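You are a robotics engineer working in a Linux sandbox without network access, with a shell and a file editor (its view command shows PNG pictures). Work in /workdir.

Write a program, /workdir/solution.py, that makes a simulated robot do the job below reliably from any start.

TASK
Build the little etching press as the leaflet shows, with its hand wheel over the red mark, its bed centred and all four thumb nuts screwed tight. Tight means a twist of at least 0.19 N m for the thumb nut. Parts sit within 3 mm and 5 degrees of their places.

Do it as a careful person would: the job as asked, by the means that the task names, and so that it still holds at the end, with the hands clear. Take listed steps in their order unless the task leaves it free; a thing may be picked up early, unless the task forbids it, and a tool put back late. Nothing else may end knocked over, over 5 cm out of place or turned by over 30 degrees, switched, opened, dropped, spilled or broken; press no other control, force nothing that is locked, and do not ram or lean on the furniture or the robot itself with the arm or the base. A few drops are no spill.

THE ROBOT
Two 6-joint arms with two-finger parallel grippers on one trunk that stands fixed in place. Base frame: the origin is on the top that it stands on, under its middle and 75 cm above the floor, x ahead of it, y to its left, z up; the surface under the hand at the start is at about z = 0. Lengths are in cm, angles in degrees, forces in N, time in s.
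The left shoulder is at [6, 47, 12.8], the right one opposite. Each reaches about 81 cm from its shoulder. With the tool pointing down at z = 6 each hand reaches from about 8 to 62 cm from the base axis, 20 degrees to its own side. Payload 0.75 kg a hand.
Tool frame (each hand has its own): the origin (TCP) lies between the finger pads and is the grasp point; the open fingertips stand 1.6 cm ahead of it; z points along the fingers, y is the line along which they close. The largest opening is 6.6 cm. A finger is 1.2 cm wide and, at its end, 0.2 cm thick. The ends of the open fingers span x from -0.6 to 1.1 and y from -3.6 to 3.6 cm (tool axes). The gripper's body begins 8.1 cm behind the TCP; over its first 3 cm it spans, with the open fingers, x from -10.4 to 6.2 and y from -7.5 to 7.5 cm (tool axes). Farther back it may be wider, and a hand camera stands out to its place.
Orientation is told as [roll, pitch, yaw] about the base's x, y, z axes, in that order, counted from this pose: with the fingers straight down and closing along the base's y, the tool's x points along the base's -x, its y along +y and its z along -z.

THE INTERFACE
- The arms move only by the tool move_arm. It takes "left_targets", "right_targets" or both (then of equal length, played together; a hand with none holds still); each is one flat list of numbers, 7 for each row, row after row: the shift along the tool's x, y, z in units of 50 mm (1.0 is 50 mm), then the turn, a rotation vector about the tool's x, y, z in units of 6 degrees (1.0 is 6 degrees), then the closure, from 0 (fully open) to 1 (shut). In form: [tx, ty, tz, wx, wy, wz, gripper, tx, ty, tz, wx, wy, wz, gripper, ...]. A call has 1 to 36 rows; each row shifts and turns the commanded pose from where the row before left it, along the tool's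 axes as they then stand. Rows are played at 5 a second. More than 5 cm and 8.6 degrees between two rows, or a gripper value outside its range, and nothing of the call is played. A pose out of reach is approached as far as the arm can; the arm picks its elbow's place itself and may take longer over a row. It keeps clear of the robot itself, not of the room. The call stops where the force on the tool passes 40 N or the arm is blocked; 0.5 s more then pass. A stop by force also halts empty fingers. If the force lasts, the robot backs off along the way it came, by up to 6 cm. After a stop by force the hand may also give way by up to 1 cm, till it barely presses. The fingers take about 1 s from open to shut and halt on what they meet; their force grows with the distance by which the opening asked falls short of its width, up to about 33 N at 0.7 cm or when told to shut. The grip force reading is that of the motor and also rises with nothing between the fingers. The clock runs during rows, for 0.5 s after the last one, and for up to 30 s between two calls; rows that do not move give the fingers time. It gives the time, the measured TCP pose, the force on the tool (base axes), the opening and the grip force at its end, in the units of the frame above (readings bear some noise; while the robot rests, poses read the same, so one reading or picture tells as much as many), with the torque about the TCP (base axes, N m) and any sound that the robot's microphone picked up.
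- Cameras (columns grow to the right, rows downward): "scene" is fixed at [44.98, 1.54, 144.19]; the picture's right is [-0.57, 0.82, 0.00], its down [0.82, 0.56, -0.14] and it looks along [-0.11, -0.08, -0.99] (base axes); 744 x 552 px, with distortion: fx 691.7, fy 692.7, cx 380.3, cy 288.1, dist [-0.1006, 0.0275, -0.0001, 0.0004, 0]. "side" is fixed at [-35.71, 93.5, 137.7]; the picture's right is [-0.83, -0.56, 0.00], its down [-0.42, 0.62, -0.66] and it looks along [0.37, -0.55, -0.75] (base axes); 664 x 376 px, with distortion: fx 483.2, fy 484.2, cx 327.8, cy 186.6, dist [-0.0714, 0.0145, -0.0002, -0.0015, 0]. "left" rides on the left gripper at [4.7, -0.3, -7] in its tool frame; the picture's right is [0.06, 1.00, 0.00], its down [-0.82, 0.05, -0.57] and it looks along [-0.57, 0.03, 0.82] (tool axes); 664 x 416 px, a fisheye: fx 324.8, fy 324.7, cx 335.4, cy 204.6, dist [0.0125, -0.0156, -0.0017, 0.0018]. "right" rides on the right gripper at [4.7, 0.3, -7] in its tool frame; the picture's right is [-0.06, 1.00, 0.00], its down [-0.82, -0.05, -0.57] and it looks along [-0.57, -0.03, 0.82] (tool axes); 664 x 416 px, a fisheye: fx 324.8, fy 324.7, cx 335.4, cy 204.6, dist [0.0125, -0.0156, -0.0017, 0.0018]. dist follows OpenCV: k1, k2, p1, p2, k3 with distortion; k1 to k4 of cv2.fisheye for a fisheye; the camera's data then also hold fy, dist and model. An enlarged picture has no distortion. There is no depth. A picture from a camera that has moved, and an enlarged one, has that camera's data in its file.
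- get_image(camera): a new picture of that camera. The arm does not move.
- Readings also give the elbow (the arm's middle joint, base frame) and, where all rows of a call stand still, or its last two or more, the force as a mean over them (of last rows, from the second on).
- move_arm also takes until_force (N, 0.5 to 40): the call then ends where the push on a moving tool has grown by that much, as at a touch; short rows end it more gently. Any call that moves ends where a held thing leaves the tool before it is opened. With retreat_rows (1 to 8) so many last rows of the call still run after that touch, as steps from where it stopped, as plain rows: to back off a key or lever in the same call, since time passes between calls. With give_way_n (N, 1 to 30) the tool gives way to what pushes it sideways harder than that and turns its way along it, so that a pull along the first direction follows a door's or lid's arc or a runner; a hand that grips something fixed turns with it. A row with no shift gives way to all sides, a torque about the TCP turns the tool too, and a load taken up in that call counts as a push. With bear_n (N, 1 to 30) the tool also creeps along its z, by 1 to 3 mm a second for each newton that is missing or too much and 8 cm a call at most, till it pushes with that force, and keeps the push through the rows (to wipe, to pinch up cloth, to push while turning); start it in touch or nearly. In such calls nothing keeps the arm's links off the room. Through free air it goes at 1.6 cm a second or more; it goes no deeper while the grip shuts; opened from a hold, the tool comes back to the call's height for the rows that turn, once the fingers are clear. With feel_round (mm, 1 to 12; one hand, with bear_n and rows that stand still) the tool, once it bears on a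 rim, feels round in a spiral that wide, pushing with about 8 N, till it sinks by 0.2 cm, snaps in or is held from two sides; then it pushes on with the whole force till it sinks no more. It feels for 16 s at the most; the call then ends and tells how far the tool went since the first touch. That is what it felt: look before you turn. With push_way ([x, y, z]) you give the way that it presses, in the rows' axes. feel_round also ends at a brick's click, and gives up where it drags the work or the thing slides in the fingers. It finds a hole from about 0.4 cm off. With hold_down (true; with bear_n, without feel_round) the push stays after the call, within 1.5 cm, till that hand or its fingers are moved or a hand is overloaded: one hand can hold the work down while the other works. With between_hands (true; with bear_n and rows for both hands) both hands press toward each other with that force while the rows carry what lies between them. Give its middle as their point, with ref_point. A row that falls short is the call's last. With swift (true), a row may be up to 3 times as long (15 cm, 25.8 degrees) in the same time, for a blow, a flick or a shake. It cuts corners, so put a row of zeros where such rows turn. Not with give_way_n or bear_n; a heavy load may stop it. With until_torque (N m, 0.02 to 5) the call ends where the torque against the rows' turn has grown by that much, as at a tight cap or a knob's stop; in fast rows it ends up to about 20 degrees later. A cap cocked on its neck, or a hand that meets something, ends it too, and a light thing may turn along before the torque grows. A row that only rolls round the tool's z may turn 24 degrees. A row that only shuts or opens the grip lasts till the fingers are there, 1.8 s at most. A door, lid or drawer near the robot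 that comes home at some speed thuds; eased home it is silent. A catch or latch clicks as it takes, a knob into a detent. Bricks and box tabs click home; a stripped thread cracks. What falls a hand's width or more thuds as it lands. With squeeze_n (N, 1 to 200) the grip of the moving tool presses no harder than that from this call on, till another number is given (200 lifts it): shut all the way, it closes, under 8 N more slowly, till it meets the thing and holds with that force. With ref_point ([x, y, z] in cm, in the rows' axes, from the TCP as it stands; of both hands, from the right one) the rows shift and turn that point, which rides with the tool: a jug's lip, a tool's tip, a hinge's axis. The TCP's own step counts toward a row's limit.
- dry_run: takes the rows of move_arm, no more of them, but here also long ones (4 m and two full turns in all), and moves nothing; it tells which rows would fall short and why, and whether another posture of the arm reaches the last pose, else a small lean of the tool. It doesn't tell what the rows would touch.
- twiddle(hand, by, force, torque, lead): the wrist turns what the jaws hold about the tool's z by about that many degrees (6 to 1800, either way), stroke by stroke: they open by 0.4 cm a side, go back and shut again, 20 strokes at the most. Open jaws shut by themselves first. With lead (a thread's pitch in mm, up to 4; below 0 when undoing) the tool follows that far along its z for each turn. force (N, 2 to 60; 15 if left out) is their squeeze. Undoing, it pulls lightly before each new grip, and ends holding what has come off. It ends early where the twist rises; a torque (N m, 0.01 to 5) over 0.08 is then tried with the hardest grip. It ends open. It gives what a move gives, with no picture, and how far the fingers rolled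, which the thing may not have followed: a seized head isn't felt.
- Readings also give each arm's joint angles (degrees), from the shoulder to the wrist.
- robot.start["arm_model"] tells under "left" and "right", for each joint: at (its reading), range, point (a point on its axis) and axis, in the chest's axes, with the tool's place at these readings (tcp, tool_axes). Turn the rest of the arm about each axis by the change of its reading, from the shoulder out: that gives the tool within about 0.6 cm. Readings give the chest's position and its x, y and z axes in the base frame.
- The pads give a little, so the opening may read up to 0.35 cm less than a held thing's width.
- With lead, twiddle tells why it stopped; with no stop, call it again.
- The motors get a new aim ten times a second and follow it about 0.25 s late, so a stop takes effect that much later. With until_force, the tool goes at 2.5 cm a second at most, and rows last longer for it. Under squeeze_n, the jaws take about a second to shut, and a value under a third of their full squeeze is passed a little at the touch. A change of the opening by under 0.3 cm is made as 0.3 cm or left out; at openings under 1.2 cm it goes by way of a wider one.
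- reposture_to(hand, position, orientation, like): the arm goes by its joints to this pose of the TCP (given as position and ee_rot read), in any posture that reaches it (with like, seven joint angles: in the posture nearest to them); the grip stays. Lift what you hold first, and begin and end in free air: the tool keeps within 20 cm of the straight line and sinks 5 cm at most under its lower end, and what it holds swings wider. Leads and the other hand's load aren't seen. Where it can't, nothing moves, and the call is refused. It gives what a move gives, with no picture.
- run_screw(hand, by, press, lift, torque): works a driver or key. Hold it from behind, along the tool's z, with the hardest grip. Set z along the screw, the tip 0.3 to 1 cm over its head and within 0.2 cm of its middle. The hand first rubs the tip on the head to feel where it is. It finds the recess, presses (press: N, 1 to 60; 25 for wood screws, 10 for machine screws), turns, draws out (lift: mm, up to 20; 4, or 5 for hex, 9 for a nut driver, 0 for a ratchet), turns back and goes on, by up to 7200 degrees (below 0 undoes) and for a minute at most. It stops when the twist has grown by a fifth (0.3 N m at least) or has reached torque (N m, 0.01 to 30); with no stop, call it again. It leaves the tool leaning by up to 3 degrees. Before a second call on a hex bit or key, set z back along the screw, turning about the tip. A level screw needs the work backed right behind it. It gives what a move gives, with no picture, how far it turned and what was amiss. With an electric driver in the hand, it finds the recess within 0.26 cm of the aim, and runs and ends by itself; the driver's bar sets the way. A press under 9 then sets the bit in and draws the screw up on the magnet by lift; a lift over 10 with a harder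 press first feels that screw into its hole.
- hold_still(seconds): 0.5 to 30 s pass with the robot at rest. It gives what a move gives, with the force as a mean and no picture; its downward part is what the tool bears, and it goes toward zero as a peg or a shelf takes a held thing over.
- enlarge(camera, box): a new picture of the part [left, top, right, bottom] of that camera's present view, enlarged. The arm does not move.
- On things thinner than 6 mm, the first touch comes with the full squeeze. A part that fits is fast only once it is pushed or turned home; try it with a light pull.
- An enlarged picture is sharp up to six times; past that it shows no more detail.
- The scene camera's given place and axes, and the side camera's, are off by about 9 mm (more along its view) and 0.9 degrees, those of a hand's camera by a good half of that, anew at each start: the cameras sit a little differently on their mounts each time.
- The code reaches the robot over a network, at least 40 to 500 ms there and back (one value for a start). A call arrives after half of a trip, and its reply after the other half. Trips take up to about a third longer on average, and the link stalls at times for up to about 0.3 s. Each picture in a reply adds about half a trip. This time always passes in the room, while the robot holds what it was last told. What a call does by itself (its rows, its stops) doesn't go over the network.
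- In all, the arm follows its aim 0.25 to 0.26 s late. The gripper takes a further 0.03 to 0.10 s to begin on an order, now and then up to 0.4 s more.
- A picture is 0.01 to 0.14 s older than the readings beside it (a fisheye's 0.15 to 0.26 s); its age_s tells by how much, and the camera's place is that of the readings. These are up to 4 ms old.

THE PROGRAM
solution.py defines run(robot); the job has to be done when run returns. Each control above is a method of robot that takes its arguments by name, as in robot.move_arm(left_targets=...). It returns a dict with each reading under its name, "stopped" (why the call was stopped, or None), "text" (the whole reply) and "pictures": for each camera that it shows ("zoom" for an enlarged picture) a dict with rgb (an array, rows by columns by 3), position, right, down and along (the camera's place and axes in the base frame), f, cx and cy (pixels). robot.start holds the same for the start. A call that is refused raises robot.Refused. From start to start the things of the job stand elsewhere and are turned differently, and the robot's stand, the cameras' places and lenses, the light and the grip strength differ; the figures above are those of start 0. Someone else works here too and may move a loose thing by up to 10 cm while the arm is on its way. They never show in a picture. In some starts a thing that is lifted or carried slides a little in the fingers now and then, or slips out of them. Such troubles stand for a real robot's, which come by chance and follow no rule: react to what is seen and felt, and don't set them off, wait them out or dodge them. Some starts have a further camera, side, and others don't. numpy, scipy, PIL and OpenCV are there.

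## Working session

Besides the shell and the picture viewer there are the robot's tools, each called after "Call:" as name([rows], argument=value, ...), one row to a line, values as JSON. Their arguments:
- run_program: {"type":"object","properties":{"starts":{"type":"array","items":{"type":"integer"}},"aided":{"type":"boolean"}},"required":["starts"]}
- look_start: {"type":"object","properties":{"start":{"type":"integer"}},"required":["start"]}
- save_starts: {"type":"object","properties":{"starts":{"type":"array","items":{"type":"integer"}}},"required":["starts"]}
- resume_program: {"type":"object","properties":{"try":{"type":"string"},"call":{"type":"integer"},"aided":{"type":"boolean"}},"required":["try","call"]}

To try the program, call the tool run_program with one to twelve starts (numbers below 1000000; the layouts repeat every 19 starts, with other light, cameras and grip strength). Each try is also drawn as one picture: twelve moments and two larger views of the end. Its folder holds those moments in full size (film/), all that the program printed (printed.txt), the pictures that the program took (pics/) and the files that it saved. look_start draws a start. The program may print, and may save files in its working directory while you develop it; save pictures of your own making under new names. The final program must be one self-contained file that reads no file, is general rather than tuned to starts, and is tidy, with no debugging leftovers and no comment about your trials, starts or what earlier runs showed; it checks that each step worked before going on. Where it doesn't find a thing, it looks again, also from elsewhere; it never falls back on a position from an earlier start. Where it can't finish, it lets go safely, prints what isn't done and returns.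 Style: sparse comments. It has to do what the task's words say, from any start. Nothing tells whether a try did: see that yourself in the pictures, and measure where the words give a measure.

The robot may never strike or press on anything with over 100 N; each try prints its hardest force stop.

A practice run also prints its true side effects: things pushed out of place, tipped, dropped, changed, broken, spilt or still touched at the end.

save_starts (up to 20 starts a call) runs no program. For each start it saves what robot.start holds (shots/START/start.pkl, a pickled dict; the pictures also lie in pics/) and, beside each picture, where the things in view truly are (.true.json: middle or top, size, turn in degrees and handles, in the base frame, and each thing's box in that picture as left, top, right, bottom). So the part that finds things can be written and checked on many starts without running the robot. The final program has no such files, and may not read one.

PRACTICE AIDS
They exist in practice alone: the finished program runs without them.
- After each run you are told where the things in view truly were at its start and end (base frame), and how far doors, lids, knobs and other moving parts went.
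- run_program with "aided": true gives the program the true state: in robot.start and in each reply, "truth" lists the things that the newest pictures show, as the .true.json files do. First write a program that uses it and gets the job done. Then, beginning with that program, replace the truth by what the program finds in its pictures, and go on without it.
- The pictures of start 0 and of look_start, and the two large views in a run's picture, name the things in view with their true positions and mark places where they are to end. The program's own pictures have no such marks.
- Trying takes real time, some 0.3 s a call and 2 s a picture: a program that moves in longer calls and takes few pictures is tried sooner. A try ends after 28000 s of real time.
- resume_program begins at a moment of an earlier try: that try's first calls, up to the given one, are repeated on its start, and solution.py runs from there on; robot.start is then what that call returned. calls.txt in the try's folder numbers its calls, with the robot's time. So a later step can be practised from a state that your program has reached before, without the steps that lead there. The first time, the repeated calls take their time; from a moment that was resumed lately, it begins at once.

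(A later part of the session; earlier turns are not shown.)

```bash
cd /workdir && wc -l src/*.py dev/*.py && cat src/10_geom.py src/20_shapes.py
```

```text
   199 src/10_geom.py
   191 src/20_shapes.py
   241 src/30_vision.py
   165 src/35_find.py
   254 src/40_arm.py
   292 src/50_plan.py
   487 src/60_job.py
    39 dev/ba0.py
     7 dev/build.py
    20 dev/cal1.py
    51 dev/cal2.py
    21 dev/cal3.py
    11 dev/cal4.py
    51 dev/common.py
    19 dev/det1.py
    26 dev/det2.py
    24 dev/det3.py
    16 dev/det4.py
    17 dev/dry1.py
    20 dev/dry2.py
    22 dev/dry3.py
    12 dev/dry4.py
    12 dev/fine1.py
    16 dev/fing1.py
    37 dev/fing2.py
    22 dev/fr1.py
    26 dev/fr2.py
    22 dev/fr3.py
    12 dev/geo1.py
    27 dev/geo2.py
    16 dev/hand1.py
    21 dev/kin.py
    82 dev/lib0.py
    12 dev/mont.py
    20 dev/mos1.py
    19 dev/nut1.py
    61 dev/off.py
     2 dev/only3.py
     2 dev/onlynut.py
    79 dev/p_cal.py
    17 dev/p_dry.py
    20 dev/p_fine.py
    48 dev/p_fric.py
    17 dev/p_screw.py
    34 dev/plan1.py
    13 dev/plan2.py
    14 dev/plot.py
    16 dev/rol1.py
     9 dev/rol2.py
    43 dev/rol3.py
    14 dev/rol4.py
    21 dev/rol5.py
    20 dev/room.py
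    17 dev/sb1.py
    65 dev/shapes_p.py
    12 dev/stats.py
     2 dev/survey_only.py
   128 dev/trace.py
    12 dev/zm.py
  3195 total
"""Builds the little etching press. Lengths are in cm and angles in degrees; poses are 4 x 4 matrices."""
import contextlib
import functools
import itertools

import cv2
import numpy as np
from scipy.optimize import least_squares
from scipy.spatial import ConvexHull
from scipy.spatial.transform import Rotation

X, Y, Z = np.eye(3)
DOWN = np.diag([-1.0, 1.0, -1.0])
RNG = np.random.default_rng(0)
cv2.setNumThreads(1)


# ---------------------------------------------------------------- geometry

def rot(v):
    return cv2.Rodrigues(np.radians(np.array(v, float)))[0]


def rotvec(R):
    return np.degrees(Rotation.from_matrix(R[:3, :3]).as_rotvec())


def frame(p=(0, 0, 0), R=None):
    T = np.eye(4)
    T[:3, 3] = p
    if R is not None:
        T[:3, :3] = R
    return T


def inv(T):
    return frame(-T[:3, :3].T @ T[:3, 3], T[:3, :3].T)


def apply(T, P):
    return np.asarray(P, float) @ T[:3, :3].T + T[:3, 3]


def norm(v):
    v = np.asarray(v, float)
    return np.sqrt(np.einsum("...i,...i", v, v))


def unit(v):
    v = np.asarray(v, float)
    return v / (norm(v)[..., None] + 1e-12)


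def angle(a, b):
    return np.degrees(np.arccos(np.clip(unit(a) @ unit(b), -1, 1)))


def heading(v):
    return np.degrees(np.arctan2(v[1], v[0]))


def twist(d, pivot):
    """The motion that turns by d[3:] about pivot and shifts by d[:3]."""
    R = rot(d[3:])
    return frame(pivot - R @ pivot + d[:3], R)


def gap(A, B):
    """The shift and turn that take pose B to pose A."""
    return np.r_[A[:3, 3] - B[:3, 3], rotvec(A[:3, :3] @ B[:3, :3].T)]


def shifted(T, d):
    return frame(T[:3, 3] + d, T[:3, :3])


def swing(a, b):
    """The least rotation that takes direction a to direction b."""
    n = np.cross(unit(a), unit(b))
    return rot(unit(n) * angle(a, b)) if norm(n) > 1e-9 else np.eye(3)


def between(A, B, step, turn):
    """Poses on the straight way from A to B, without A."""
    d = gap(B, A)
    n = max(1, int(np.ceil(max(norm(d[:3]) / step, norm(d[3:]) / turn))))
    return [frame(A[:3, 3] + d[:3] * i / n, rot(d[3:] * i / n) @ A[:3, :3]) for i in range(1, n + 1)]


def across(axis):
    a = unit(np.cross(axis, X if abs(axis[0]) < 0.9 else Y))
    return a, np.cross(axis, a)


def circle(centre, axis, r, n):
    a, b = across(unit(axis))
    t = np.arange(n)[:, None] * 2 * np.pi / n
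    return centre + r * (a * np.cos(t) + b * np.sin(t)), b * np.cos(t) - a * np.sin(t)


def corners(lo, hi):
    return np.array(list(itertools.product(*zip(lo, hi))), float)


class Shape:
    """A thing's visible edges (sharp ones and outlines of round bodies) and the convex solids that it fills."""

    def __init__(self, spacing=0.25, spin=0):
        self.spacing, self.spin = spacing, spin    # spin: how far its turn about z is always in doubt
        self.edges = np.zeros((0, 8))    # point, tangent, radius of the round body, colour
        self.solids, self.bodies = [], []    # planes with bounding balls; corners with colours
        self.hull, self.skin = np.zeros((2, 0, 3))

    def add(self, P, T, r, colour):
        rows = np.c_[P, np.broadcast_to(T, P.shape), np.full(len(P), r), np.full(len(P), COLOURS.index(colour))]
        self.edges = np.r_[self.edges, rows]

    def line(self, a, b, colour, r=0.0, spacing=None):
        a, b = np.array(a, float), np.array(b, float)
        n = max(2, int(round(norm(b - a) / (spacing or self.spacing) + 0.13)))
        P = a + (b - a) * (np.arange(n)[:, None] + 0.8) / (n + 0.6)
        for side in ((r, -r) if r else (0,)):
            self.add(P, unit(b - a), side, colour)

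    def lines(self, points, colour, **more):
            self.line(a, b, colour, **more)

    def ring(self, centre, axis, r, colour, n=20):
        self.add(*circle(np.array(centre, float), axis, r, n), 0, colour)

    def solid(self, points, colour=None):
        hull, centre = ConvexHull(points), np.mean(points, 0)
        _, first = np.unique(hull.equations.round(5), axis=0, return_index=True)
        self.solids.append((hull.equations[first], centre, norm(points - centre).max()))
        self.bodies.append((points, colour))
        self.hull = np.r_[self.hull, points]
        pairs = {pair for face in hull.simplices for pair in itertools.combinations(sorted(face), 2)}
        skin = np.concatenate([points] + [np.linspace(points[a], points[b], 2 + int(norm(points[a] - points[b]) / 0.4)) for a, b in pairs])
        self.skin = np.r_[self.skin, skin[np.unique(np.round(skin / 0.3), axis=0, return_index=True)[1]]]

    def box(self, lo, hi, colour=None):
        P = corners(lo, hi)
        self.solid(P, colour)
        for a, b in itertools.combinations(P, 2):
            if colour and np.count_nonzero(a != b) == 1:
                self.line(a, b, colour)
        return self

    def drum(self, a, b, r, colour=None, bevel=0.0, ends=(0, 1), n=20, spacing=None):
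        a, b = np.array(a, float), np.array(b, float)
        axis = unit(b - a)
        self.solid(np.r_[circle(a + axis * bevel, axis, r, 12)[0], circle(b - axis * bevel, axis, r, 12)[0]], colour)
        if colour:
            self.line(a + axis * bevel, b - axis * bevel, colour, r, spacing)
            for end in ends:
                self.ring((a, b)[end], axis, r - bevel, colour, n)
        return self

    def include(self, other, T=np.eye(4)):
        E = other.edges.copy()
        E[:, :3], E[:, 3:6] = apply(T, E[:, :3]), E[:, 3:6] @ T[:3, :3].T
        self.edges = np.r_[self.edges, E]
        self.solids += [(planes @ inv(T), apply(T, centre), size) for planes, centre, size in other.solids]
        self.bodies += [(apply(T, points), colour) for points, colour in other.bodies]
        self.hull, self.skin = np.r_[self.hull, apply(T, other.hull)], np.r_[self.skin, apply(T, other.skin)]
        return self

    def outline(self, eye):
        """Edge points, tangents and colours as seen from eye."""
        P, T, r = self.edges[:, :3], self.edges[:, 3:6], self.edges[:, 6:7]
        sight = eye - P
        sight = sight - T * np.sum(sight * T, 1, keepdims=True)
        lean = np.clip(np.abs(r) / (norm(sight)[:, None] + 1e-9), 0, 1)
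        sight = unit(sight)
        return P + r * np.sqrt(1 - lean ** 2) * np.cross(T, sight) + np.abs(r) * lean * sight, T, self.edges[:, 7].astype(int)

    def hides(self, eye, P, margin=-0.04):
        hidden = np.zeros(len(P), bool)
        ray = P - eye
        length = norm(ray)
        for planes, centre, size in self.solids:
            ahead, far = ray @ (centre - eye) / length, norm(centre - eye)
            near = np.flatnonzero((far ** 2 - ahead ** 2 < (size + 0.1) ** 2) & (length > far - size) & ~hidden)
            if len(near):
                rate = planes[:, :3] @ ray[near].T + 1e-12
                t = (margin - planes[:, :3] @ eye - planes[:, 3])[:, None] / rate
                hidden[near] = np.where(rate < 0, t, 0).max(0, initial=0) < np.where(rate > 0, t, 1).min(0, initial=1)
        return hidden

    def distance(self, P, cap=2.0):
        """About how far each point lies outside the solids."""
        d = np.full(len(P), cap)
        for planes, centre, size in self.solids:
            near = np.flatnonzero(norm(P - centre) < size + cap)
            if len(near):
                d[near] = np.minimum(d[near], (planes[:, :3] @ P[near].T + planes[:, 3:]).max(0))
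        return d


# ---------------------------------------------------------------- the kit and the gripper

COLOURS = ("steel", "teal", "red", "gold", "cream", "dark", "wood")
MAT, PLATE = 0.8, 2.0    # heights over the table
POST_TOP, NUT_SEAT = 10.38, 9.25
TIP, OPEN = 1.6, 6.6
PAD = 0.35    # the middle of the pads along the tool's x


def base_shape():
    s = Shape(0.4)
    s.box((-9.93, -7.43, -1.2), (9.93, 7.43, -0.03))
    x, y, r = 9.78, 7.28, 0.19
    s.lines([(x, y, -r), (-x, y, -r), (-x, -y, -r), (x, -y, -r), (x, y, -r)], "dark", r=r, spacing=0.6)
    for a, b in itertools.product((-1, 1), repeat=2):
        foot = np.array([3 * a, 5 * b, 0])
        s.drum(foot, foot + Z * (POST_TOP - 0.1), 0.393)
        s.line(foot + Z * 0.3, foot + Z * (POST_TOP - 0.2), "steel", 0.393)
        s.ring(foot + Z * POST_TOP, Z, 0.3, "steel", 12)
        x, top, floor = 7.5 * a, 4.02, 2.72
        s.box((x - 1.2, 3 * b, 0), (x + 1.2, 3.8 * b, floor))
        for k in (-1, 1):
            s.box((x + 0.335 * k, 3 * b, 0), (x + 1.2 * k, 3.8 * b, top))
            s.line((x + 1.2 * k, 3 * b, top), (x + 1.2 * k, 3.8 * b, top), "dark")
            for y in (3 * b, 3.8 * b):
                s.lines([(x + 1.2 * k, y, 0), (x + 1.2 * k, y, top), (x + 0.535 * k, y, top)], "dark")
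                s.lines([(x, y, floor), (x + 0.335 * k, y, floor), (x + 0.335 * k, y, top - 0.2)], "dark")
    for colour, x0, x1, y0, y1 in (("red", -2.015, 2.015, -7.305, -6.275), ("gold", -9.7, -8.285, -2.505, 2.505)):
        s.lines([(x, y, 0.02) for x, y in ((x0, y0), (x1, y0), (x1, y1), (x0, y1), (x0, y0))], colour, spacing=0.2)
    return s


def block_shape():
    s = Shape()
    s.solid(corners((-4.2, -0.9, -1.5), (4.2, 0.9, 0.2)), "teal")
    for a in (-1, 1):
        s.solid(corners((0.65 * a, -0.9, -1.5), (4.2 * a, 0.9, 1.5)), "teal")
        s.line((0.66 * a, -0.88, 1.35), (0.66 * a, 0.88, 1.35), "teal")
        for z in (-1.485, 1.485):
            s.line((4.185 * a, -0.88, z), (4.185 * a, 0.88, z), "teal")
            s.ring((3 * a, 0, z), Z, 0.49, "teal")
        for y in (-0.885, 0.885):
            s.lines([(0, y, -1.485), (4.185 * a, y, -1.485), (4.185 * a, y, 1.485), (0.85 * a, y, 1.485)], "teal")
            s.line((0.65 * a, y, 0.5), (0.65 * a, y, 1.3), "teal")
            s.line((0, y, 0.2), (0.35 * a, y, 0.2), "teal")
    return s


def bar_shape():
    s = Shape()
    s.box((-4.2, -0.9, -0.5), (4.2, 0.9, 0.5), "cream")
    for a, b in itertools.product((-1, 1), repeat=2):
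        s.ring((3 * a, 0, 0.5 * b), Z, 0.48, "cream")
    return s


def bed_shape():
    s = Shape(0.4)
    s.box((-10, -2.9, -0.6), (10, 2.9, 0.6), "cream")
    return s


def sleeve_shape():
    s = Shape(0.15)
    s.drum(-0.7 * Z, 0.7 * Z, 0.8, "steel", n=28)
    for z in (-0.7, 0.7):
        s.ring(z * Z, Z, 0.45, "steel")
    return s


def nut_shape():
    s = Shape(0.15, spin=10)
    s.solid(np.r_[circle(-0.15 * Z, Z, 1.25, 12)[0], circle(0.85 * Z, Z, 1.25, 12)[0]], "gold")
    s.drum(-0.85 * Z, -0.15 * Z, 0.8, "gold", ends=(0,))
    for rim, hole in ((-0.15, -0.85), (0.85, 0.85)):
        s.lines(circle(rim * Z, Z, 1.25, 12)[0][np.arange(13) % 12], "gold")
        s.ring(hole * Z, Z, 0.43, "gold")
    return s


def roller_shape(r, half, axle, end, colour, wheel=False):
    s = Shape()
    s.drum(-half * Y, half * Y, r, colour, 0.2)
    s.drum(half * Y, end * Y, axle, "steel", ends=(1,), n=12)
    s.drum(-half * Y, -(7.9 if wheel else end) * Y, axle, "steel", ends=() if wheel else (1,), n=12)
    if wheel:
        s.drum(-7.9 * Y, -9.2 * Y, 2.8, "red", 0.15, n=36)
    return s


def cradle_shape(gap, y, height):
    s = Shape(0.14)
    for a, b in itertools.product((-1, 1), repeat=2):
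        y0, y1 = (y - 0.4) * b, (y + 0.4) * b
        s.solid(corners((gap * a, y0, -height), (1.4 * a, y1, 0.3)), "wood")
        s.lines([((gap + 0.2) * a, y0, 0.3), (1.4 * a, y0, 0.3), (1.4 * a, y1, 0.3), ((gap + 0.2) * a, y1, 0.3)], "wood")
    return s


@functools.lru_cache(None)
def finger_shape(opening):
    s = Shape()
    sections = ((TIP, -0.2, 0.9, 0, 0.2), (-4, -2, 2.2, 0.45, 2.4), (-5, -2.4, 2.8, 0.5, 2.5), (-7.7, -2, 2.4, 0.4, 2.6))
    for k in (-1, 1):
        s.solid(np.array([(x, k * (opening / 2 + y), z) for z, x0, x1, y0, y1 in sections for x in (x0, x1) for y in (y0, y1)]))
    return s


@functools.lru_cache(None)
def hand_shape(opening):
    s = Shape().include(finger_shape(opening))
    s.box((-2.1, -7.6, -10.4), (2.5, 7.6, -7.6))
    s.box((4, -1.3, -9.3), (6.4, 1.3, -6.7))
    s.box((-10.6, -2.4, -15.3), (-3, 2.4, -10))
    s.box((-3.4, -3.4, -23), (3.4, 3.4, -9.3))
    return s


class Kind:
    """A sort of part: how it can lie, which turns leave it the same, and how the fingers can take it."""

    def __init__(self, name, count, shape, rests, turns, grips=(), cradle=None):
        self.name, self.count, self.shape, self.cradle = name, count, shape, cradle
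        self.cradled = cradle and Kind(name, count, Shape().include(shape).include(cradle), [O], turns)
        self.rests = [rot(v) for v in rests]
        self.turns = np.array([frame(R=R) for R in turns])
        self.grasps, self.widths = [], []
        for (axis, width, point, depth), lean, flip in itertools.product(grips, range(0, 360, 9), (1, -1)):
            z = rot(axis * lean) @ (X if axis[2] else Z)
            x = np.cross(flip * axis, z)
            self.grasps.append(frame(point + z * (depth - TIP) - x * PAD, np.c_[x, flip * axis, z]))
            self.widths.append(width)

    def lying(self, rest, x, y, floor, yaw):
        return frame((x, y, floor - (self.shape.hull @ rest[2]).min()), rot(Z * yaw) @ rest)

    def yaws(self, rest, step):
        """The turns on the table that give different poses."""
        same = [heading(R[:, 0]) % 360 for R in rest @ self.turns[:, :3, :3] @ rest.T if R[2, 2] > 0.999]
        return np.arange(0, min([a for a in same if a > 1] + [360]) - 1, step)


O = np.zeros(3)
HALF = [rot(Z * a) for a in (0, 180)]
ROUND = [rot(Z * a) for a in range(0, 360, 15)]
BASE = Kind("base", 1, base_shape(), [O], HALF[:1])
MARK = Kind("red mark", 1, Shape().box((-2, -0.5, 0), (2, 0.5, 0.1), "red"), [O], HALF)
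BLOCK = Kind("bearing block", 4, block_shape(), [O, 90 * X, 90 * Y, 180 * X], HALF,
             [(Y, 1.8, O, 0.8), (Z, 3.0, 1.75 * X, 0.6), (Z, 3.0, -1.75 * X, 0.6)])
BAR = Kind("bridge bar", 2, bar_shape(), [O, 90 * X, 90 * Y], HALF + [R @ rot(180 * X) for R in HALF],
           [(Y, 1.8, O, 0.38), (Y, 1.8, 1.6 * X, 0.38), (Y, 1.8, -1.6 * X, 0.38), (Z, 1.0, O, 0.6)])
BED = Kind("bed", 1, bed_shape(), [O], HALF, [(Y, 5.8, O, 0.3)])
SLEEVE = Kind("sleeve", 4, sleeve_shape(), [O, 90 * Y], ROUND + [R @ rot(180 * Y) for R in ROUND], [(Y, 1.55, O, 0.55)])
NUT = Kind("thumb nut", 4, nut_shape(), [O, 90 * Y, 180 * Y], ROUND, [(Y, 2.4, 0.3 * Z, 0.8)])
LOWER = Kind("lower roller", 1, roller_shape(1.5, 4, 0.6, 6, "steel"), [O], HALF, [(X, 3.0, O, 0.7)], cradle_shape(0.65, 5, 1.8))
THIN = Kind("thin roller", 2, roller_shape(0.79, 2.85, 0.3, 3.87, "gold"), [O], HALF, [(X, 1.6, O, 0.55)], cradle_shape(0.35, 3.4, 1.2))
TOP = Kind("top roller", 1, roller_shape(1.5, 4, 0.6, 6, "steel", True), [-6 * X], HALF[:1], [(X, 3.0, -Y, 0.8)], cradle_shape(0.65, 5, 3.1))
KINDS = (TOP, BED, BLOCK, BAR, THIN, NUT, LOWER, SLEEVE)


class Thing:
    """A part, where it was last seen."""

    def __init__(self, kind, T, cradled=False):
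        self.kind, self.shape, self.T, self.cradled, self.seated = kind, kind.shape, T, cradled, False


class Seat:
    """A part's place in the base's frame, and how far above it the part first meets the press.

    A seated part is usually within play of that place; one that is seen within slack of it can be nowhere else."""

    def __init__(self, kind, x, y, z, entry=None, play=0.05, slack=0.24):
        self.kind, self.T, self.threaded, self.play, self.slack = kind, frame((x, y, z)), entry is None, play, np.array(slack)
        self.thing, self.tight = None, False
        over_posts = POST_TOP - z - kind.shape.hull[:, 2].min()
        self.entry, self.lift = over_posts if entry is None else entry, over_posts + 1.4


def leaflet():
    posts = list(itertools.product((-3, 3), (-5, 5)))
    return [*(Seat(BLOCK, 0, y, 1.5) for y in (-5, 5)),
            Seat(LOWER, 0, 0, 2.3, 2.2, 0.03, 0.5),
            *(Seat(THIN, x, 0, 3.0, 1.8, slack=0.4) for x in (-7.5, 7.5)),
            *(Seat(SLEEVE, x, y, 3.7, slack=0.4) for x, y in posts),
            Seat(BED, 0, 0, 4.4, 0.25, (0.3, 0.06, 0.05), (0.22, 0.3, 0.2)),
            *(Seat(BLOCK, 0, y, 5.9) for y in (-5, 5)),
            Seat(TOP, 0, 0, 6.7, 2.2, 0.03, 0.5),
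            *(Seat(BAR, 0, y, 7.9) for y in (-5, 5)),
            *(Seat(NUT, x, y, NUT_SEAT + 0.8, play=(0.05, 0.05, 0.2), slack=(0.24, 0.24, 0.5)) for x, y in posts)]
```

```bash
cd /workdir && cat src/30_vision.py
```

```text
# ---------------------------------------------------------------- pictures

def ramp(x, lo, hi):
    return np.clip((x - lo) / (hi - lo), 0, 1)


def tone(rgb):
    return np.sqrt(rgb + 6) * 10


def slopes(image):
    """The squared gradient times the cosine and the sine of twice its direction, and alone."""
    gx, gy = (np.atleast_3d(cv2.Sobel(image, cv2.CV_32F, *d, scale=1 / 8)) for d in ((1, 0), (0, 1)))
    xx, yy, xy = (np.einsum("ijk,ijk->ij", a, b) for a, b in ((gx, gx), (gy, gy), (gx, gy)))
    return xx - yy, 2 * xy, xx + yy


def likeness(rgb, colour):
    """How well pixels match a colour, from 0 to 1."""
    r, g, b = (rgb[..., i] + 4 for i in range(3))
    if colour == "teal":
        return ramp(np.minimum(g, 1.15 * b) / r, 1.25, 1.55)
    if colour == "red":
        return ramp(r / np.maximum(g, b), 1.9, 2.6)
    if colour == "gold":
        return ramp(r / b + ramp(g, 225, 255), 2.1, 2.9) * ramp(g / r, 0.38, 0.48) * ramp(r, 25, 45)
    if colour == "wood":
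        return ramp(r / b, 1.2, 1.4) * ramp(b / r, 0.36, 0.46) * ramp(g / r, 0.6, 0.68)
    if colour == "cream":
        return ramp(b / r, 0.6, 0.68) * ramp(r / b + 0.1 * ramp(g, 235, 255), 0.98, 1.04) * ramp(g, 95, 135)
    if colour == "dark":
        return ramp(-np.maximum(r, np.maximum(g, b)), -125, -95)
    return np.ones_like(r)


class View:
    """A picture with its camera's pose (x right, y down, z along)."""

    def __init__(self, picture):
        self.rgb = np.asarray(picture["rgb"])
        axes = np.array([picture["right"], picture["down"], picture["along"]], float).T
        self.T = frame(picture["position"], Rotation.from_matrix(axes).as_matrix())
        self.f = np.array([picture["f"], picture.get("fy", picture["f"])])
        self.c = np.array([picture["cx"], picture["cy"]])
        self.dist = picture.get("dist")
        self.fisheye = picture.get("model") == "fisheye"
        self.size = np.array(self.rgb.shape[1::-1])
        self.blind = []    # shapes that hide things from this camera, with their poses in its frame

    @functools.lru_cache(5)
    def smooth(self):
        return cv2.GaussianBlur(self.rgb.astype(np.float32), (0, 0), 0.8)

    def bend(self, r):
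        k = self.dist
        if self.fisheye:
            t = np.arctan(r)
            return t * (1 + k[0] * t ** 2 + k[1] * t ** 4 + k[2] * t ** 6 + k[3] * t ** 8)
        return r if k is None else r * (1 + k[0] * r ** 2 + k[1] * r ** 4)

    def project(self, P):
        Q = apply(inv(self.T), P)
        u = Q[..., :2] / np.maximum(Q[..., 2:], 1e-3)
        r = norm(u)[..., None] + 1e-9
        return u * self.bend(r) / r * self.f + self.c

    def rays(self, uv):
        u = (np.asarray(uv, float) - self.c) / self.f
        r = norm(u)[..., None] + 1e-9
        table = np.tan(np.linspace(0, 1.3 if self.fisheye else 1.1, 600))
        u = u / r * np.interp(r, self.bend(table), table)
        return unit(np.concatenate([u, np.ones_like(r)], -1)) @ self.T[:3, :3].T

    def ground(self, uv, z):
        ray = self.rays(uv)
        return self.T[:3, 3] + ray * ((z - self.T[2, 3]) / np.minimum(ray[..., 2:], -0.02))

    def covers(self, P, border=4):
        uv = self.project(P)
        ahead = unit(P - self.T[:3, 3]) @ self.T[:3, 2] > 0.55
        return ahead & (uv > border).all(-1) & (uv < self.size - 1 - border).all(-1)

    def sees(self, P, others=()):
        seen = self.covers(P)
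        for shape, T in [(shape, self.T @ T) for shape, T in self.blind] + list(others):
            back = inv(T)
            seen[seen] = ~shape.hides(apply(back, self.T[:3, 3]), apply(back, P[seen]), 0.06)
        return seen

    def sharpness(self, P, others=()):
        """How well points show: 1 when seen straight down from 30 cm, 0 when hidden."""
        d = self.T[:3, 3] - P
        return self.sees(P, others) * 30 * np.maximum(d[:, 2], 0) / norm(d) ** 2

    def sample(self, uv):
        uv = np.asarray(uv, np.float32)
        return cv2.remap(self.smooth(), uv[..., 0], uv[..., 1], cv2.INTER_LINEAR, borderMode=cv2.BORDER_REPLICATE)

    @functools.lru_cache(14)
    def edge_maps(self, colour):
        """For eight directions, how near an edge of that colour is, in cells of 1, 2, 4 ... 32 pixels."""
        cos, sin, power = slopes(tone(self.smooth()))
        weight = power / (power + (2.5 + 2 * np.sqrt(np.median(power[::3, ::3]))) ** 2)
        weight *= 25 + 230 * cv2.dilate(likeness(self.smooth(), colour), np.ones((5, 5)))
        cos, sin = cos / (power + 1e-6), sin / (power + 1e-6)
        layers = [(weight * ramp(cv2.addWeighted(cos, np.cos(a), sin, np.sin(a), 0), 0.55, 0.9)).astype(np.uint8)
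                  for a in np.arange(8) * np.pi / 4]
        levels, cell = [], np.ones((2, 2))
        for level in range(6):
            levels.append(np.array([cv2.GaussianBlur(cv2.dilate(m, cell) if level else m, (0, 0), 0.9) for m in layers]))
            layers = [cv2.dilate(m, cell, anchor=(0, 0))[::2, ::2] for m in layers]
        return levels


class Trace:
    """The edges of a shape that one view shows, and how they move in the picture with the shape's pose."""

    def __init__(self, view, shape, T, pivot, others):
        eye = apply(inv(T), view.T[:3, 3])
        P, tangent, colour = shape.outline(eye)
        keep = np.flatnonzero(view.sees(apply(T, P), others))
        beyond = P + 0.3 * unit(P - eye) * (shape.edges[:, 6:7] != 0)
        keep = keep[~shape.hides(eye, beyond[keep])]
        P, tangent = apply(T, P[keep]), tangent[keep] @ T[:3, :3].T
        uv = view.project(P)
        G = np.stack([view.project(P + 1e-3 * a) - uv for a in (X, Y, Z)], -1) / 1e-3
        along = np.einsum("nij,nj->ni", G, tangent)
        scale = norm(G.reshape(-1, 6))
        clear = np.flatnonzero(norm(along) > 0.12 * scale)
        if len(clear):    # edges that fall together in the picture count once
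            cell = np.floor(uv[clear] / (0.5 * shape.spacing * scale.mean())).astype(int)
            way = np.floor(np.arctan2(along[clear, 1], along[clear, 0]) * 4 / np.pi).astype(int) % 4
            clear = clear[np.sort(np.unique((cell[:, 0] * 4096 + cell[:, 1]) * 4 + way, return_index=True)[1])]
        self.view, self.index, self.uv, self.colour = view, keep[clear], uv[clear], colour[keep[clear]]
        self.normal = unit(along[clear])[:, ::-1] * [1, -1]
        G, arm = G[clear], (P[clear] - pivot)[:, None]
        self.J = np.concatenate([G, np.radians(np.cross(arm, G))], -1)
        self.Jn = np.einsum("ni,nij->nj", self.normal, self.J)

    def support(self, twists, level):
        """How much edge there is under the trace after each of the twists."""
        total, twists = np.zeros(len(twists)), np.c_[twists, np.ones(len(twists))].astype(np.float32)
        way = np.round(np.arctan2(self.normal[:, 1], self.normal[:, 0]) * 8 / np.pi) % 8
        every = 1 + len(self.uv) // 250
        for colour in np.unique(self.colour):
            maps = self.view.edge_maps(COLOURS[colour])[level]
            i = np.flatnonzero(self.colour == colour)[::every]
            motion = np.dstack([self.J[i], self.uv[i]]) / 2 ** level
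            motion[:, 1, 6] += way[i] * maps.shape[1]
            u, v = (np.einsum("ti,in->tn", twists, np.ascontiguousarray(motion[:, k].T, np.float32)) for k in (0, 1))
            total += every / 255 * cv2.remap(maps.reshape(-1, maps.shape[2]), u, v, cv2.INTER_NEAREST).sum(1)
        return total

    def measure(self, reach):
        """Along each normal: the offset of the likeliest edge, and its strength from 0 to 1."""
        t = np.arange(-reach - 3, reach + 4)
        line = self.uv[:, None] + self.normal[:, None] * t[:, None]
        side = self.normal[:, None, ::-1] * [1, -1]
        rgb = self.view.sample(line)
        profile = tone((rgb + self.view.sample(line - 1.5 * side) + self.view.sample(line + 1.5 * side)) / 3)
        match = np.zeros(rgb.shape[:2])
        for colour in np.unique(self.colour):
            match[self.colour == colour] = likeness(rgb[self.colour == colour], COLOURS[colour])
        slope = norm(profile[:, 2:] - profile[:, :-2]) / 2
        before, here, after = slope[:, 1:-3], slope[:, 2:-2], slope[:, 3:-1]
        strength = here ** 2 / (here ** 2 + 2.5 ** 2) * (0.1 + 0.9 * np.maximum(match[:, :-6], match[:, 6:]))
        strength *= (here >= before) & (here > after)
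        rank = strength * (1 + 0.12 * np.log(here + 1)) * np.exp(-(t[3:-3] / reach) ** 2)
        i, j = np.arange(len(rank)), rank.argmax(1)
        curve = np.minimum(before[i, j] - 2 * here[i, j] + after[i, j], -1e-6)
        return t[3:-3][j] + np.clip(0.5 * (before[i, j] - after[i, j]) / curve, -0.5, 0.5), strength[i, j]


class Fit:
    """Lays a shape's edges on those in the views. The columns of prior are the twists about pivot by which T may be off."""

    def __init__(self, views, shape, T, prior, pivot=None, others=(), search=True):
        self.views, self.shape, self.others = views, shape, others
        self.pivot = T[:3, 3].copy() if pivot is None else pivot
        if shape.spin:
            prior = np.c_[prior, shape.spin * np.r_[np.radians(np.cross(T[:3, 2], self.pivot - T[:3, 3])), T[:3, 2]]]
        self.start, self.prior = T, prior
        self.x = np.zeros(prior.shape[1])
        self.T, self.score, self.count = T, 0.0, 0
        self.cov = prior @ prior.T
        if search:
            self.search()
        self.refine()

    def traces(self):
        self.T = twist(self.prior @ self.x, self.pivot) @ self.start
        pivot = self.pivot + (self.prior @ self.x)[:3]
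        found = [Trace(view, self.shape, self.T, pivot, self.others) for view in self.views]
        return [trace for trace in found if len(trace.uv) > 3]

    def search(self):
        spread = np.eye(len(self.x))
        for _ in range(2):
            traces = self.traces()
            if not traces:
                return
            count = sum(len(trace.uv) for trace in traces)
            crowd = self.x + 1.3 * RNG.normal(size=(1500, len(self.x))) @ spread.T
            crowd[0] = self.x
            blur = [np.sqrt(np.mean(np.sum((trace.Jn @ self.prior @ spread) ** 2, 1))) for trace in traces]
            stiff = sum((trace.Jn @ self.prior).T @ (trace.Jn @ self.prior) / b ** 2 for trace, b in zip(traces, blur)) / count
            for share in (0.3, 0.15, 0.08, 0.04, 0.04):
                levels = [int(np.clip(np.round(np.log2(share * b + 1e-9)), 0, 5)) for b in blur]
                worth = sum(trace.support((crowd - self.x) @ self.prior.T, level) for trace, level in zip(traces, levels))
                worth = worth / count - 0.004 * np.sum(crowd ** 2, 1)
                best = crowd[np.argsort(-worth)[:60]]
                jitter = np.linalg.cholesky(np.linalg.inv(stiff * len(self.x) / share ** 2 + 6 * np.eye(len(self.x))))
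                crowd = np.r_[best, np.repeat(best, 10, 0) + RNG.normal(size=(600, len(self.x))) @ jitter.T]
            self.x = best[0]
            spread = 0.25 * spread

    def refine(self):
        for reach, width in ((7, 3.0), (4, 1.5), (3, 0.9), (3, 0.7)):
            traces = self.traces()
            if not traces:
                return
            offset, strength = np.concatenate([trace.measure(reach) for trace in traces], 1)
            J = np.concatenate([trace.Jn for trace in traces]) @ self.prior
            step = np.zeros(len(self.x))
            for _ in range(5):
                weight = 0.4 * strength / (1 + ((offset - J @ step) / width) ** 2) ** 2
                H = J.T @ (weight[:, None] * J) + np.eye(len(step))
                step = np.linalg.solve(H, J.T @ (weight * offset) - self.x)
            self.x = self.x + step
        self.T = twist(self.prior @ self.x, self.pivot) @ self.start
        self.cov = self.prior @ np.linalg.inv(H) @ self.prior.T
        self.count = len(offset)
        self.score = float(np.mean(strength * np.exp(-((offset - J @ step) / 1.3) ** 2)))


def loose(shift, turn, R=None):
    """A prior of independent shifts and turns, along the axes of R."""
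    prior = np.diag(np.r_[np.broadcast_to(shift, 3), np.broadcast_to(turn, 3)]).astype(float)
    return np.kron(np.eye(2), np.eye(3) if R is None else R[:3, :3]) @ prior[:, np.diag(prior) > 0]
```

```bash
cd /workdir && cat src/35_find.py
```

```text
# ---------------------------------------------------------------- finding things

def disc(diameter):
    return cv2.getStructuringElement(cv2.MORPH_ELLIPSE, (int(diameter / Chart.STEP) | 1,) * 2)


def match(rgb, colour):
    """Like likeness, for a chart. Bare steel mirrors what is round it, and is known by standing out in light and dark."""
    if colour != "steel":
        return likeness(rgb, colour)
    grey = np.log(rgb.sum(2) + 30)
    relief = cv2.morphologyEx(grey, cv2.MORPH_CLOSE, disc(3.4)) - cv2.morphologyEx(grey, cv2.MORPH_OPEN, disc(3.4))
    return ramp(relief, 0.1, 0.4) * (1 - 0.6 * np.max([likeness(rgb, other) for other in ("wood", "teal", "red", "gold")], 0))


class Chart:
    """The table from above, pieced together from views. Rows run along x and columns along y."""

    STEP, ORIGIN, SIZE = 0.16, np.array([-6.0, -64.0]), (425, 800)
    grid = np.dstack([ORIGIN + STEP * np.indices(SIZE).transpose(1, 2, 0), np.zeros(SIZE)])

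    def __init__(self, views):
        self.views, self.layers = views, {}
        self.rgb, self.shown, _ = self.layer(1.5)

    def layer(self, z):
        """The picture of the plane at height z, which cells it shows, and its edges."""
        if z not in self.layers:
            total, weights = np.zeros(self.grid.shape, np.float32), np.zeros(self.SIZE, np.float32)
            coarse = self.grid[2::5, 2::5] + z * Z
            for view in self.views:
                sharp = view.sharpness(coarse.reshape(-1, 3)).reshape(coarse.shape[:2])
                inside = ramp(cv2.distanceTransform((sharp > 0).astype(np.uint8), cv2.DIST_L2, 3), 1, 4)
                weight = cv2.resize((inside * sharp ** 6).astype(np.float32), self.SIZE[::-1]) ** 2
                total += view.sample(cv2.resize(view.project(coarse).astype(np.float32), self.SIZE[::-1])) * weight[..., None]
                weights += weight
            rgb, shown = total / (weights[..., None] + 1e-20), weights > 1e-9
            inner = cv2.erode(shown.astype(np.uint8), disc(0.8))
            self.layers[z] = rgb, shown, [cv2.GaussianBlur(part * inner, (0, 0), 0.8) for part in self.edges(tone(rgb), 4.0)]
        return self.layers[z]

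    @classmethod
    def cell(cls, P):
        cells = np.clip(np.round((P[..., :2] - cls.ORIGIN) / cls.STEP), 0, np.array(cls.SIZE) - 1)
        return tuple(np.moveaxis(np.nan_to_num(cells).astype(int), -1, 0))

    @staticmethod
    def edges(image, knee):
        """Edge strength, up to 1, times the cosine and the sine of twice its direction."""
        cos, sin, power = slopes(image)
        return np.array([cos, sin]) / (power + knee ** 2)

    @classmethod
    def paint(cls, image, shape, T, origin, colour=None):
        for points, own in shape.bodies:
            if colour in (None, own):
                cells = (apply(T, points)[:, 1::-1] - origin[::-1]) / cls.STEP
                cv2.fillConvexPoly(image, cv2.convexHull(np.round(16 * cells).astype(np.int32)), 1, shift=4)
        return image

    @classmethod
    def apart(cls, placed):
        """How far each cell lies from the placed shapes, seen from above."""
        image = np.zeros(cls.SIZE, np.uint8)
        for shape, T in placed:
            cls.paint(image, shape, T, cls.ORIGIN)
        return cv2.distanceTransform(1 - image, cv2.DIST_L2, 5) * cls.STEP

    def ground(self, B):
        """Which cells are table top, and which are mat. The mat is known by the colour round the base."""
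        def region(mask, width):
            mask = cv2.morphologyEx(mask.astype(np.uint8), cv2.MORPH_OPEN, disc(width))
            labels = cv2.connectedComponents(mask)[1]
            return (labels == labels[self.cell(B[:3, 3])]).astype(np.uint8)

        hue = np.log(cv2.medianBlur(self.layer(MAT)[0].astype(np.uint8), 7) + 8.0)
        hue -= hue.mean(2, keepdims=True)
        apart = self.apart([(BASE.shape, B)])
        to_mat = norm(hue - np.median(hue[(apart > 1) & (apart < 2.5) & self.shown], 0))
        to_wood = norm(hue - np.median(hue[(to_mat > 0.2) & (apart < 20) & self.shown], 0))
        seen = region((to_mat < np.minimum(to_wood, 0.2)) & self.shown | (apart < 1), 1.6) > 0
        mat = np.ones(self.SIZE, bool)
        for along in np.moveaxis(apply(inv(B), self.grid)[..., :2], -1, 0):
            counts, borders = np.histogram(along[seen], np.arange(-80, 80, 2 * self.STEP))
            wide = np.flatnonzero(counts > 0.4 * counts.max())
            mat &= (along > borders[wide[0]]) & (along < borders[wide[-1] + 1])
        table = region((to_wood < np.minimum(to_mat, 0.22)) & self.shown | (cv2.dilate(np.uint8(mat | seen), disc(1.5)) > 0), 1.2)
        return cv2.morphologyEx(table, cv2.MORPH_CLOSE, disc(9)) > 0, mat

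    def guesses(self, kind, rest, free, count):
        """Where the outline and the colours of a kind fit best: x, y and yaw."""
        hull = kind.shape.hull @ rest.T
        n = int(norm(hull[:, :2]).max() / self.STEP) + 4
        rgb, _, grain = self.layer(1.5 * np.clip(np.round((MAT - hull[:, 2].min()) / 1.5), 1, 3))
        colours = {colour: np.float32(match(rgb, colour) * free) for _, colour in kind.shape.bodies}
        j, i, w, h = cv2.boundingRect(min((np.uint8(cv2.blur(mask, (5, 5)) > 0.3) for mask in colours.values()), key=np.sum))
        window = np.s_[max(i - 2 * n, 0):i + h + 2 * n, max(j - 2 * n, 0):j + w + 2 * n]
        best, turned = np.zeros((2, *free[window].shape))
        for yaw in kind.yaws(rest, 15 if n < 15 else 7.5):
            patches = {colour: self.paint(np.zeros((2 * n + 1,) * 2, np.float32), kind.shape, frame(R=rot(Z * yaw) @ rest),
                                          np.full(2, -n * self.STEP), colour) for colour in colours}
            pattern = self.edges(cv2.GaussianBlur(np.max(list(patches.values()), 0), (0, 0), 0.8), 0.25)
            score = 0.1 + sum(cv2.filter2D(a[window], -1, b) for a, b in zip(grain, pattern / np.hypot(*pattern).sum()))
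            for colour, patch in patches.items():
                share = cv2.filter2D(colours[colour][window], -1, patch / patch.sum())
                score *= 0.15 + 0.85 * ramp(share, 0, 0.6) if colour == "steel" else share ** 2
            turned[score > best], best = yaw, np.maximum(best, score * free[window])
        found = []
        for _ in range(count):
            i, j = np.unravel_index(best.argmax(), best.shape)
            if best[i, j] > 0.04:
                found.append((*self.grid[window][i, j, :2], turned[i, j]))
            cv2.circle(best, (int(j), int(i)), max(9, n // 2), 0, -1)
        return found

    def find(self, kind, count, area, heights, known, hints=()):
        """Fits of up to count things of a kind in the area, apart from the known shapes; the likeliest first."""
        apart = self.apart(known)
        free = area & self.shown & (apart > 0.3)
        starts, fits, found = list(hints), [], []
        for rest in kind.rests:
            many = 2 * count + (7 if kind is SLEEVE and not hints else 1)
            for (x, y, yaw), more in itertools.product(self.guesses(kind, rest, free, many), kind.yaws(rest, 180)):
                starts.append(kind.lying(rest, x, y, heights[self.cell(np.array([x, y]))], yaw + more))
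        for T in starts:
            ring = circle(T[:3, 3] * [1, 1, 0] + 2.2 * Z, Z, 0.5 * norm(kind.shape.hull).max(), 8)[0]
            worth = [view.sharpness(ring, known).mean() for view in self.views]
            views = [self.views[i] for i in np.argsort(worth)[:-4:-1] if worth[i] > 0.35 * max(worth)]
            fit = Fit(views, kind.shape, T, loose((0.4, 0.4, 0.3), (4, 4, 5)), others=known)
            if fit.score > 0.25:
                fits += [fit, self.rested(kind, fit, heights)]
        for fit in fits:
            fit.worth = fit.score * fit.count / (fit.count + 12) - self.oddness(kind, fit.T, heights)
            fit.worth -= 0.1 * (apart[self.cell(fit.T[:3, 3])] < 0.7 and not hints)
            fit.worth += 0.03 * any(abs(fit.T[2, :3] @ T[2, :3] - 1) < 0.02 and fit.T[:3, 1] @ T[:3, 1] > 0.9 for T in hints[:1])
        for fit in sorted(fits, key=lambda fit: -fit.worth):
            core, taken = apply(fit.T, 0.7 * kind.shape.skin), known + [(kind.shape, other.T) for other in found]
            if fit.worth > 0.3 and len(found) < count and all(shape.distance(apply(inv(T), core)).min() > 0 for shape, T in taken):
                found.append(fit)
        return found

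    def oddness(self, kind, T, heights):
        """How unlikely a pose is for a thing at rest."""
        P = apply(T, kind.shape.skin)
        floors = heights[self.cell(P[:, None] + circle(O, Z, 0.4, 4)[0])]
        afloat, sunk = (P[:, 2] - floors.max(1)).min(), (floors.min(1) - P[:, 2]).max()
        small = norm(kind.shape.hull).max() < 2
        skew = small * min(np.abs(angle(T[:3, 2], Z) - [0, 90, 180])) / 10
        tall = kind in (BLOCK, BAR) and abs(T[2, 0]) > 0.7
        return np.clip(0.25 * (max(afloat, sunk) - 0.1), 0, 0.12) + 0.02 * (angle(T[:3, 2], Z) > 3) + min(0.04 * skew, 0.08) + 0.08 * tall

    def rested(self, kind, fit, heights):
        """The nearest fit in which the thing lies flat."""
        up = fit.T[2, :3]
        level = np.sign(up) * (np.abs(up) == np.abs(up).max())
        if kind in (SLEEVE, NUT) and abs(up[2]) < 0.7:
            level = up * [1, 1, 0]
        if kind.cradle:
            level = kind.rests[0][2]
        R = swing(fit.T[:3, :3] @ level, Z) @ fit.T[:3, :3]
        T = frame((*fit.T[:2, 3], heights[self.cell(fit.T[:3, 3])] - (kind.shape.hull @ R[2]).min()), R)
        eye = fit.views[0].T[:3, 3]
        T[:3, 3] = eye + (fit.T[:3, 3] - eye) * (T[2, 3] - eye[2]) / (fit.T[2, 3] - eye[2])
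        return Fit(fit.views, kind.shape, T, loose((0.1, 0.1, 0.04), (0.2, 0.2, 2)), others=fit.others)
```

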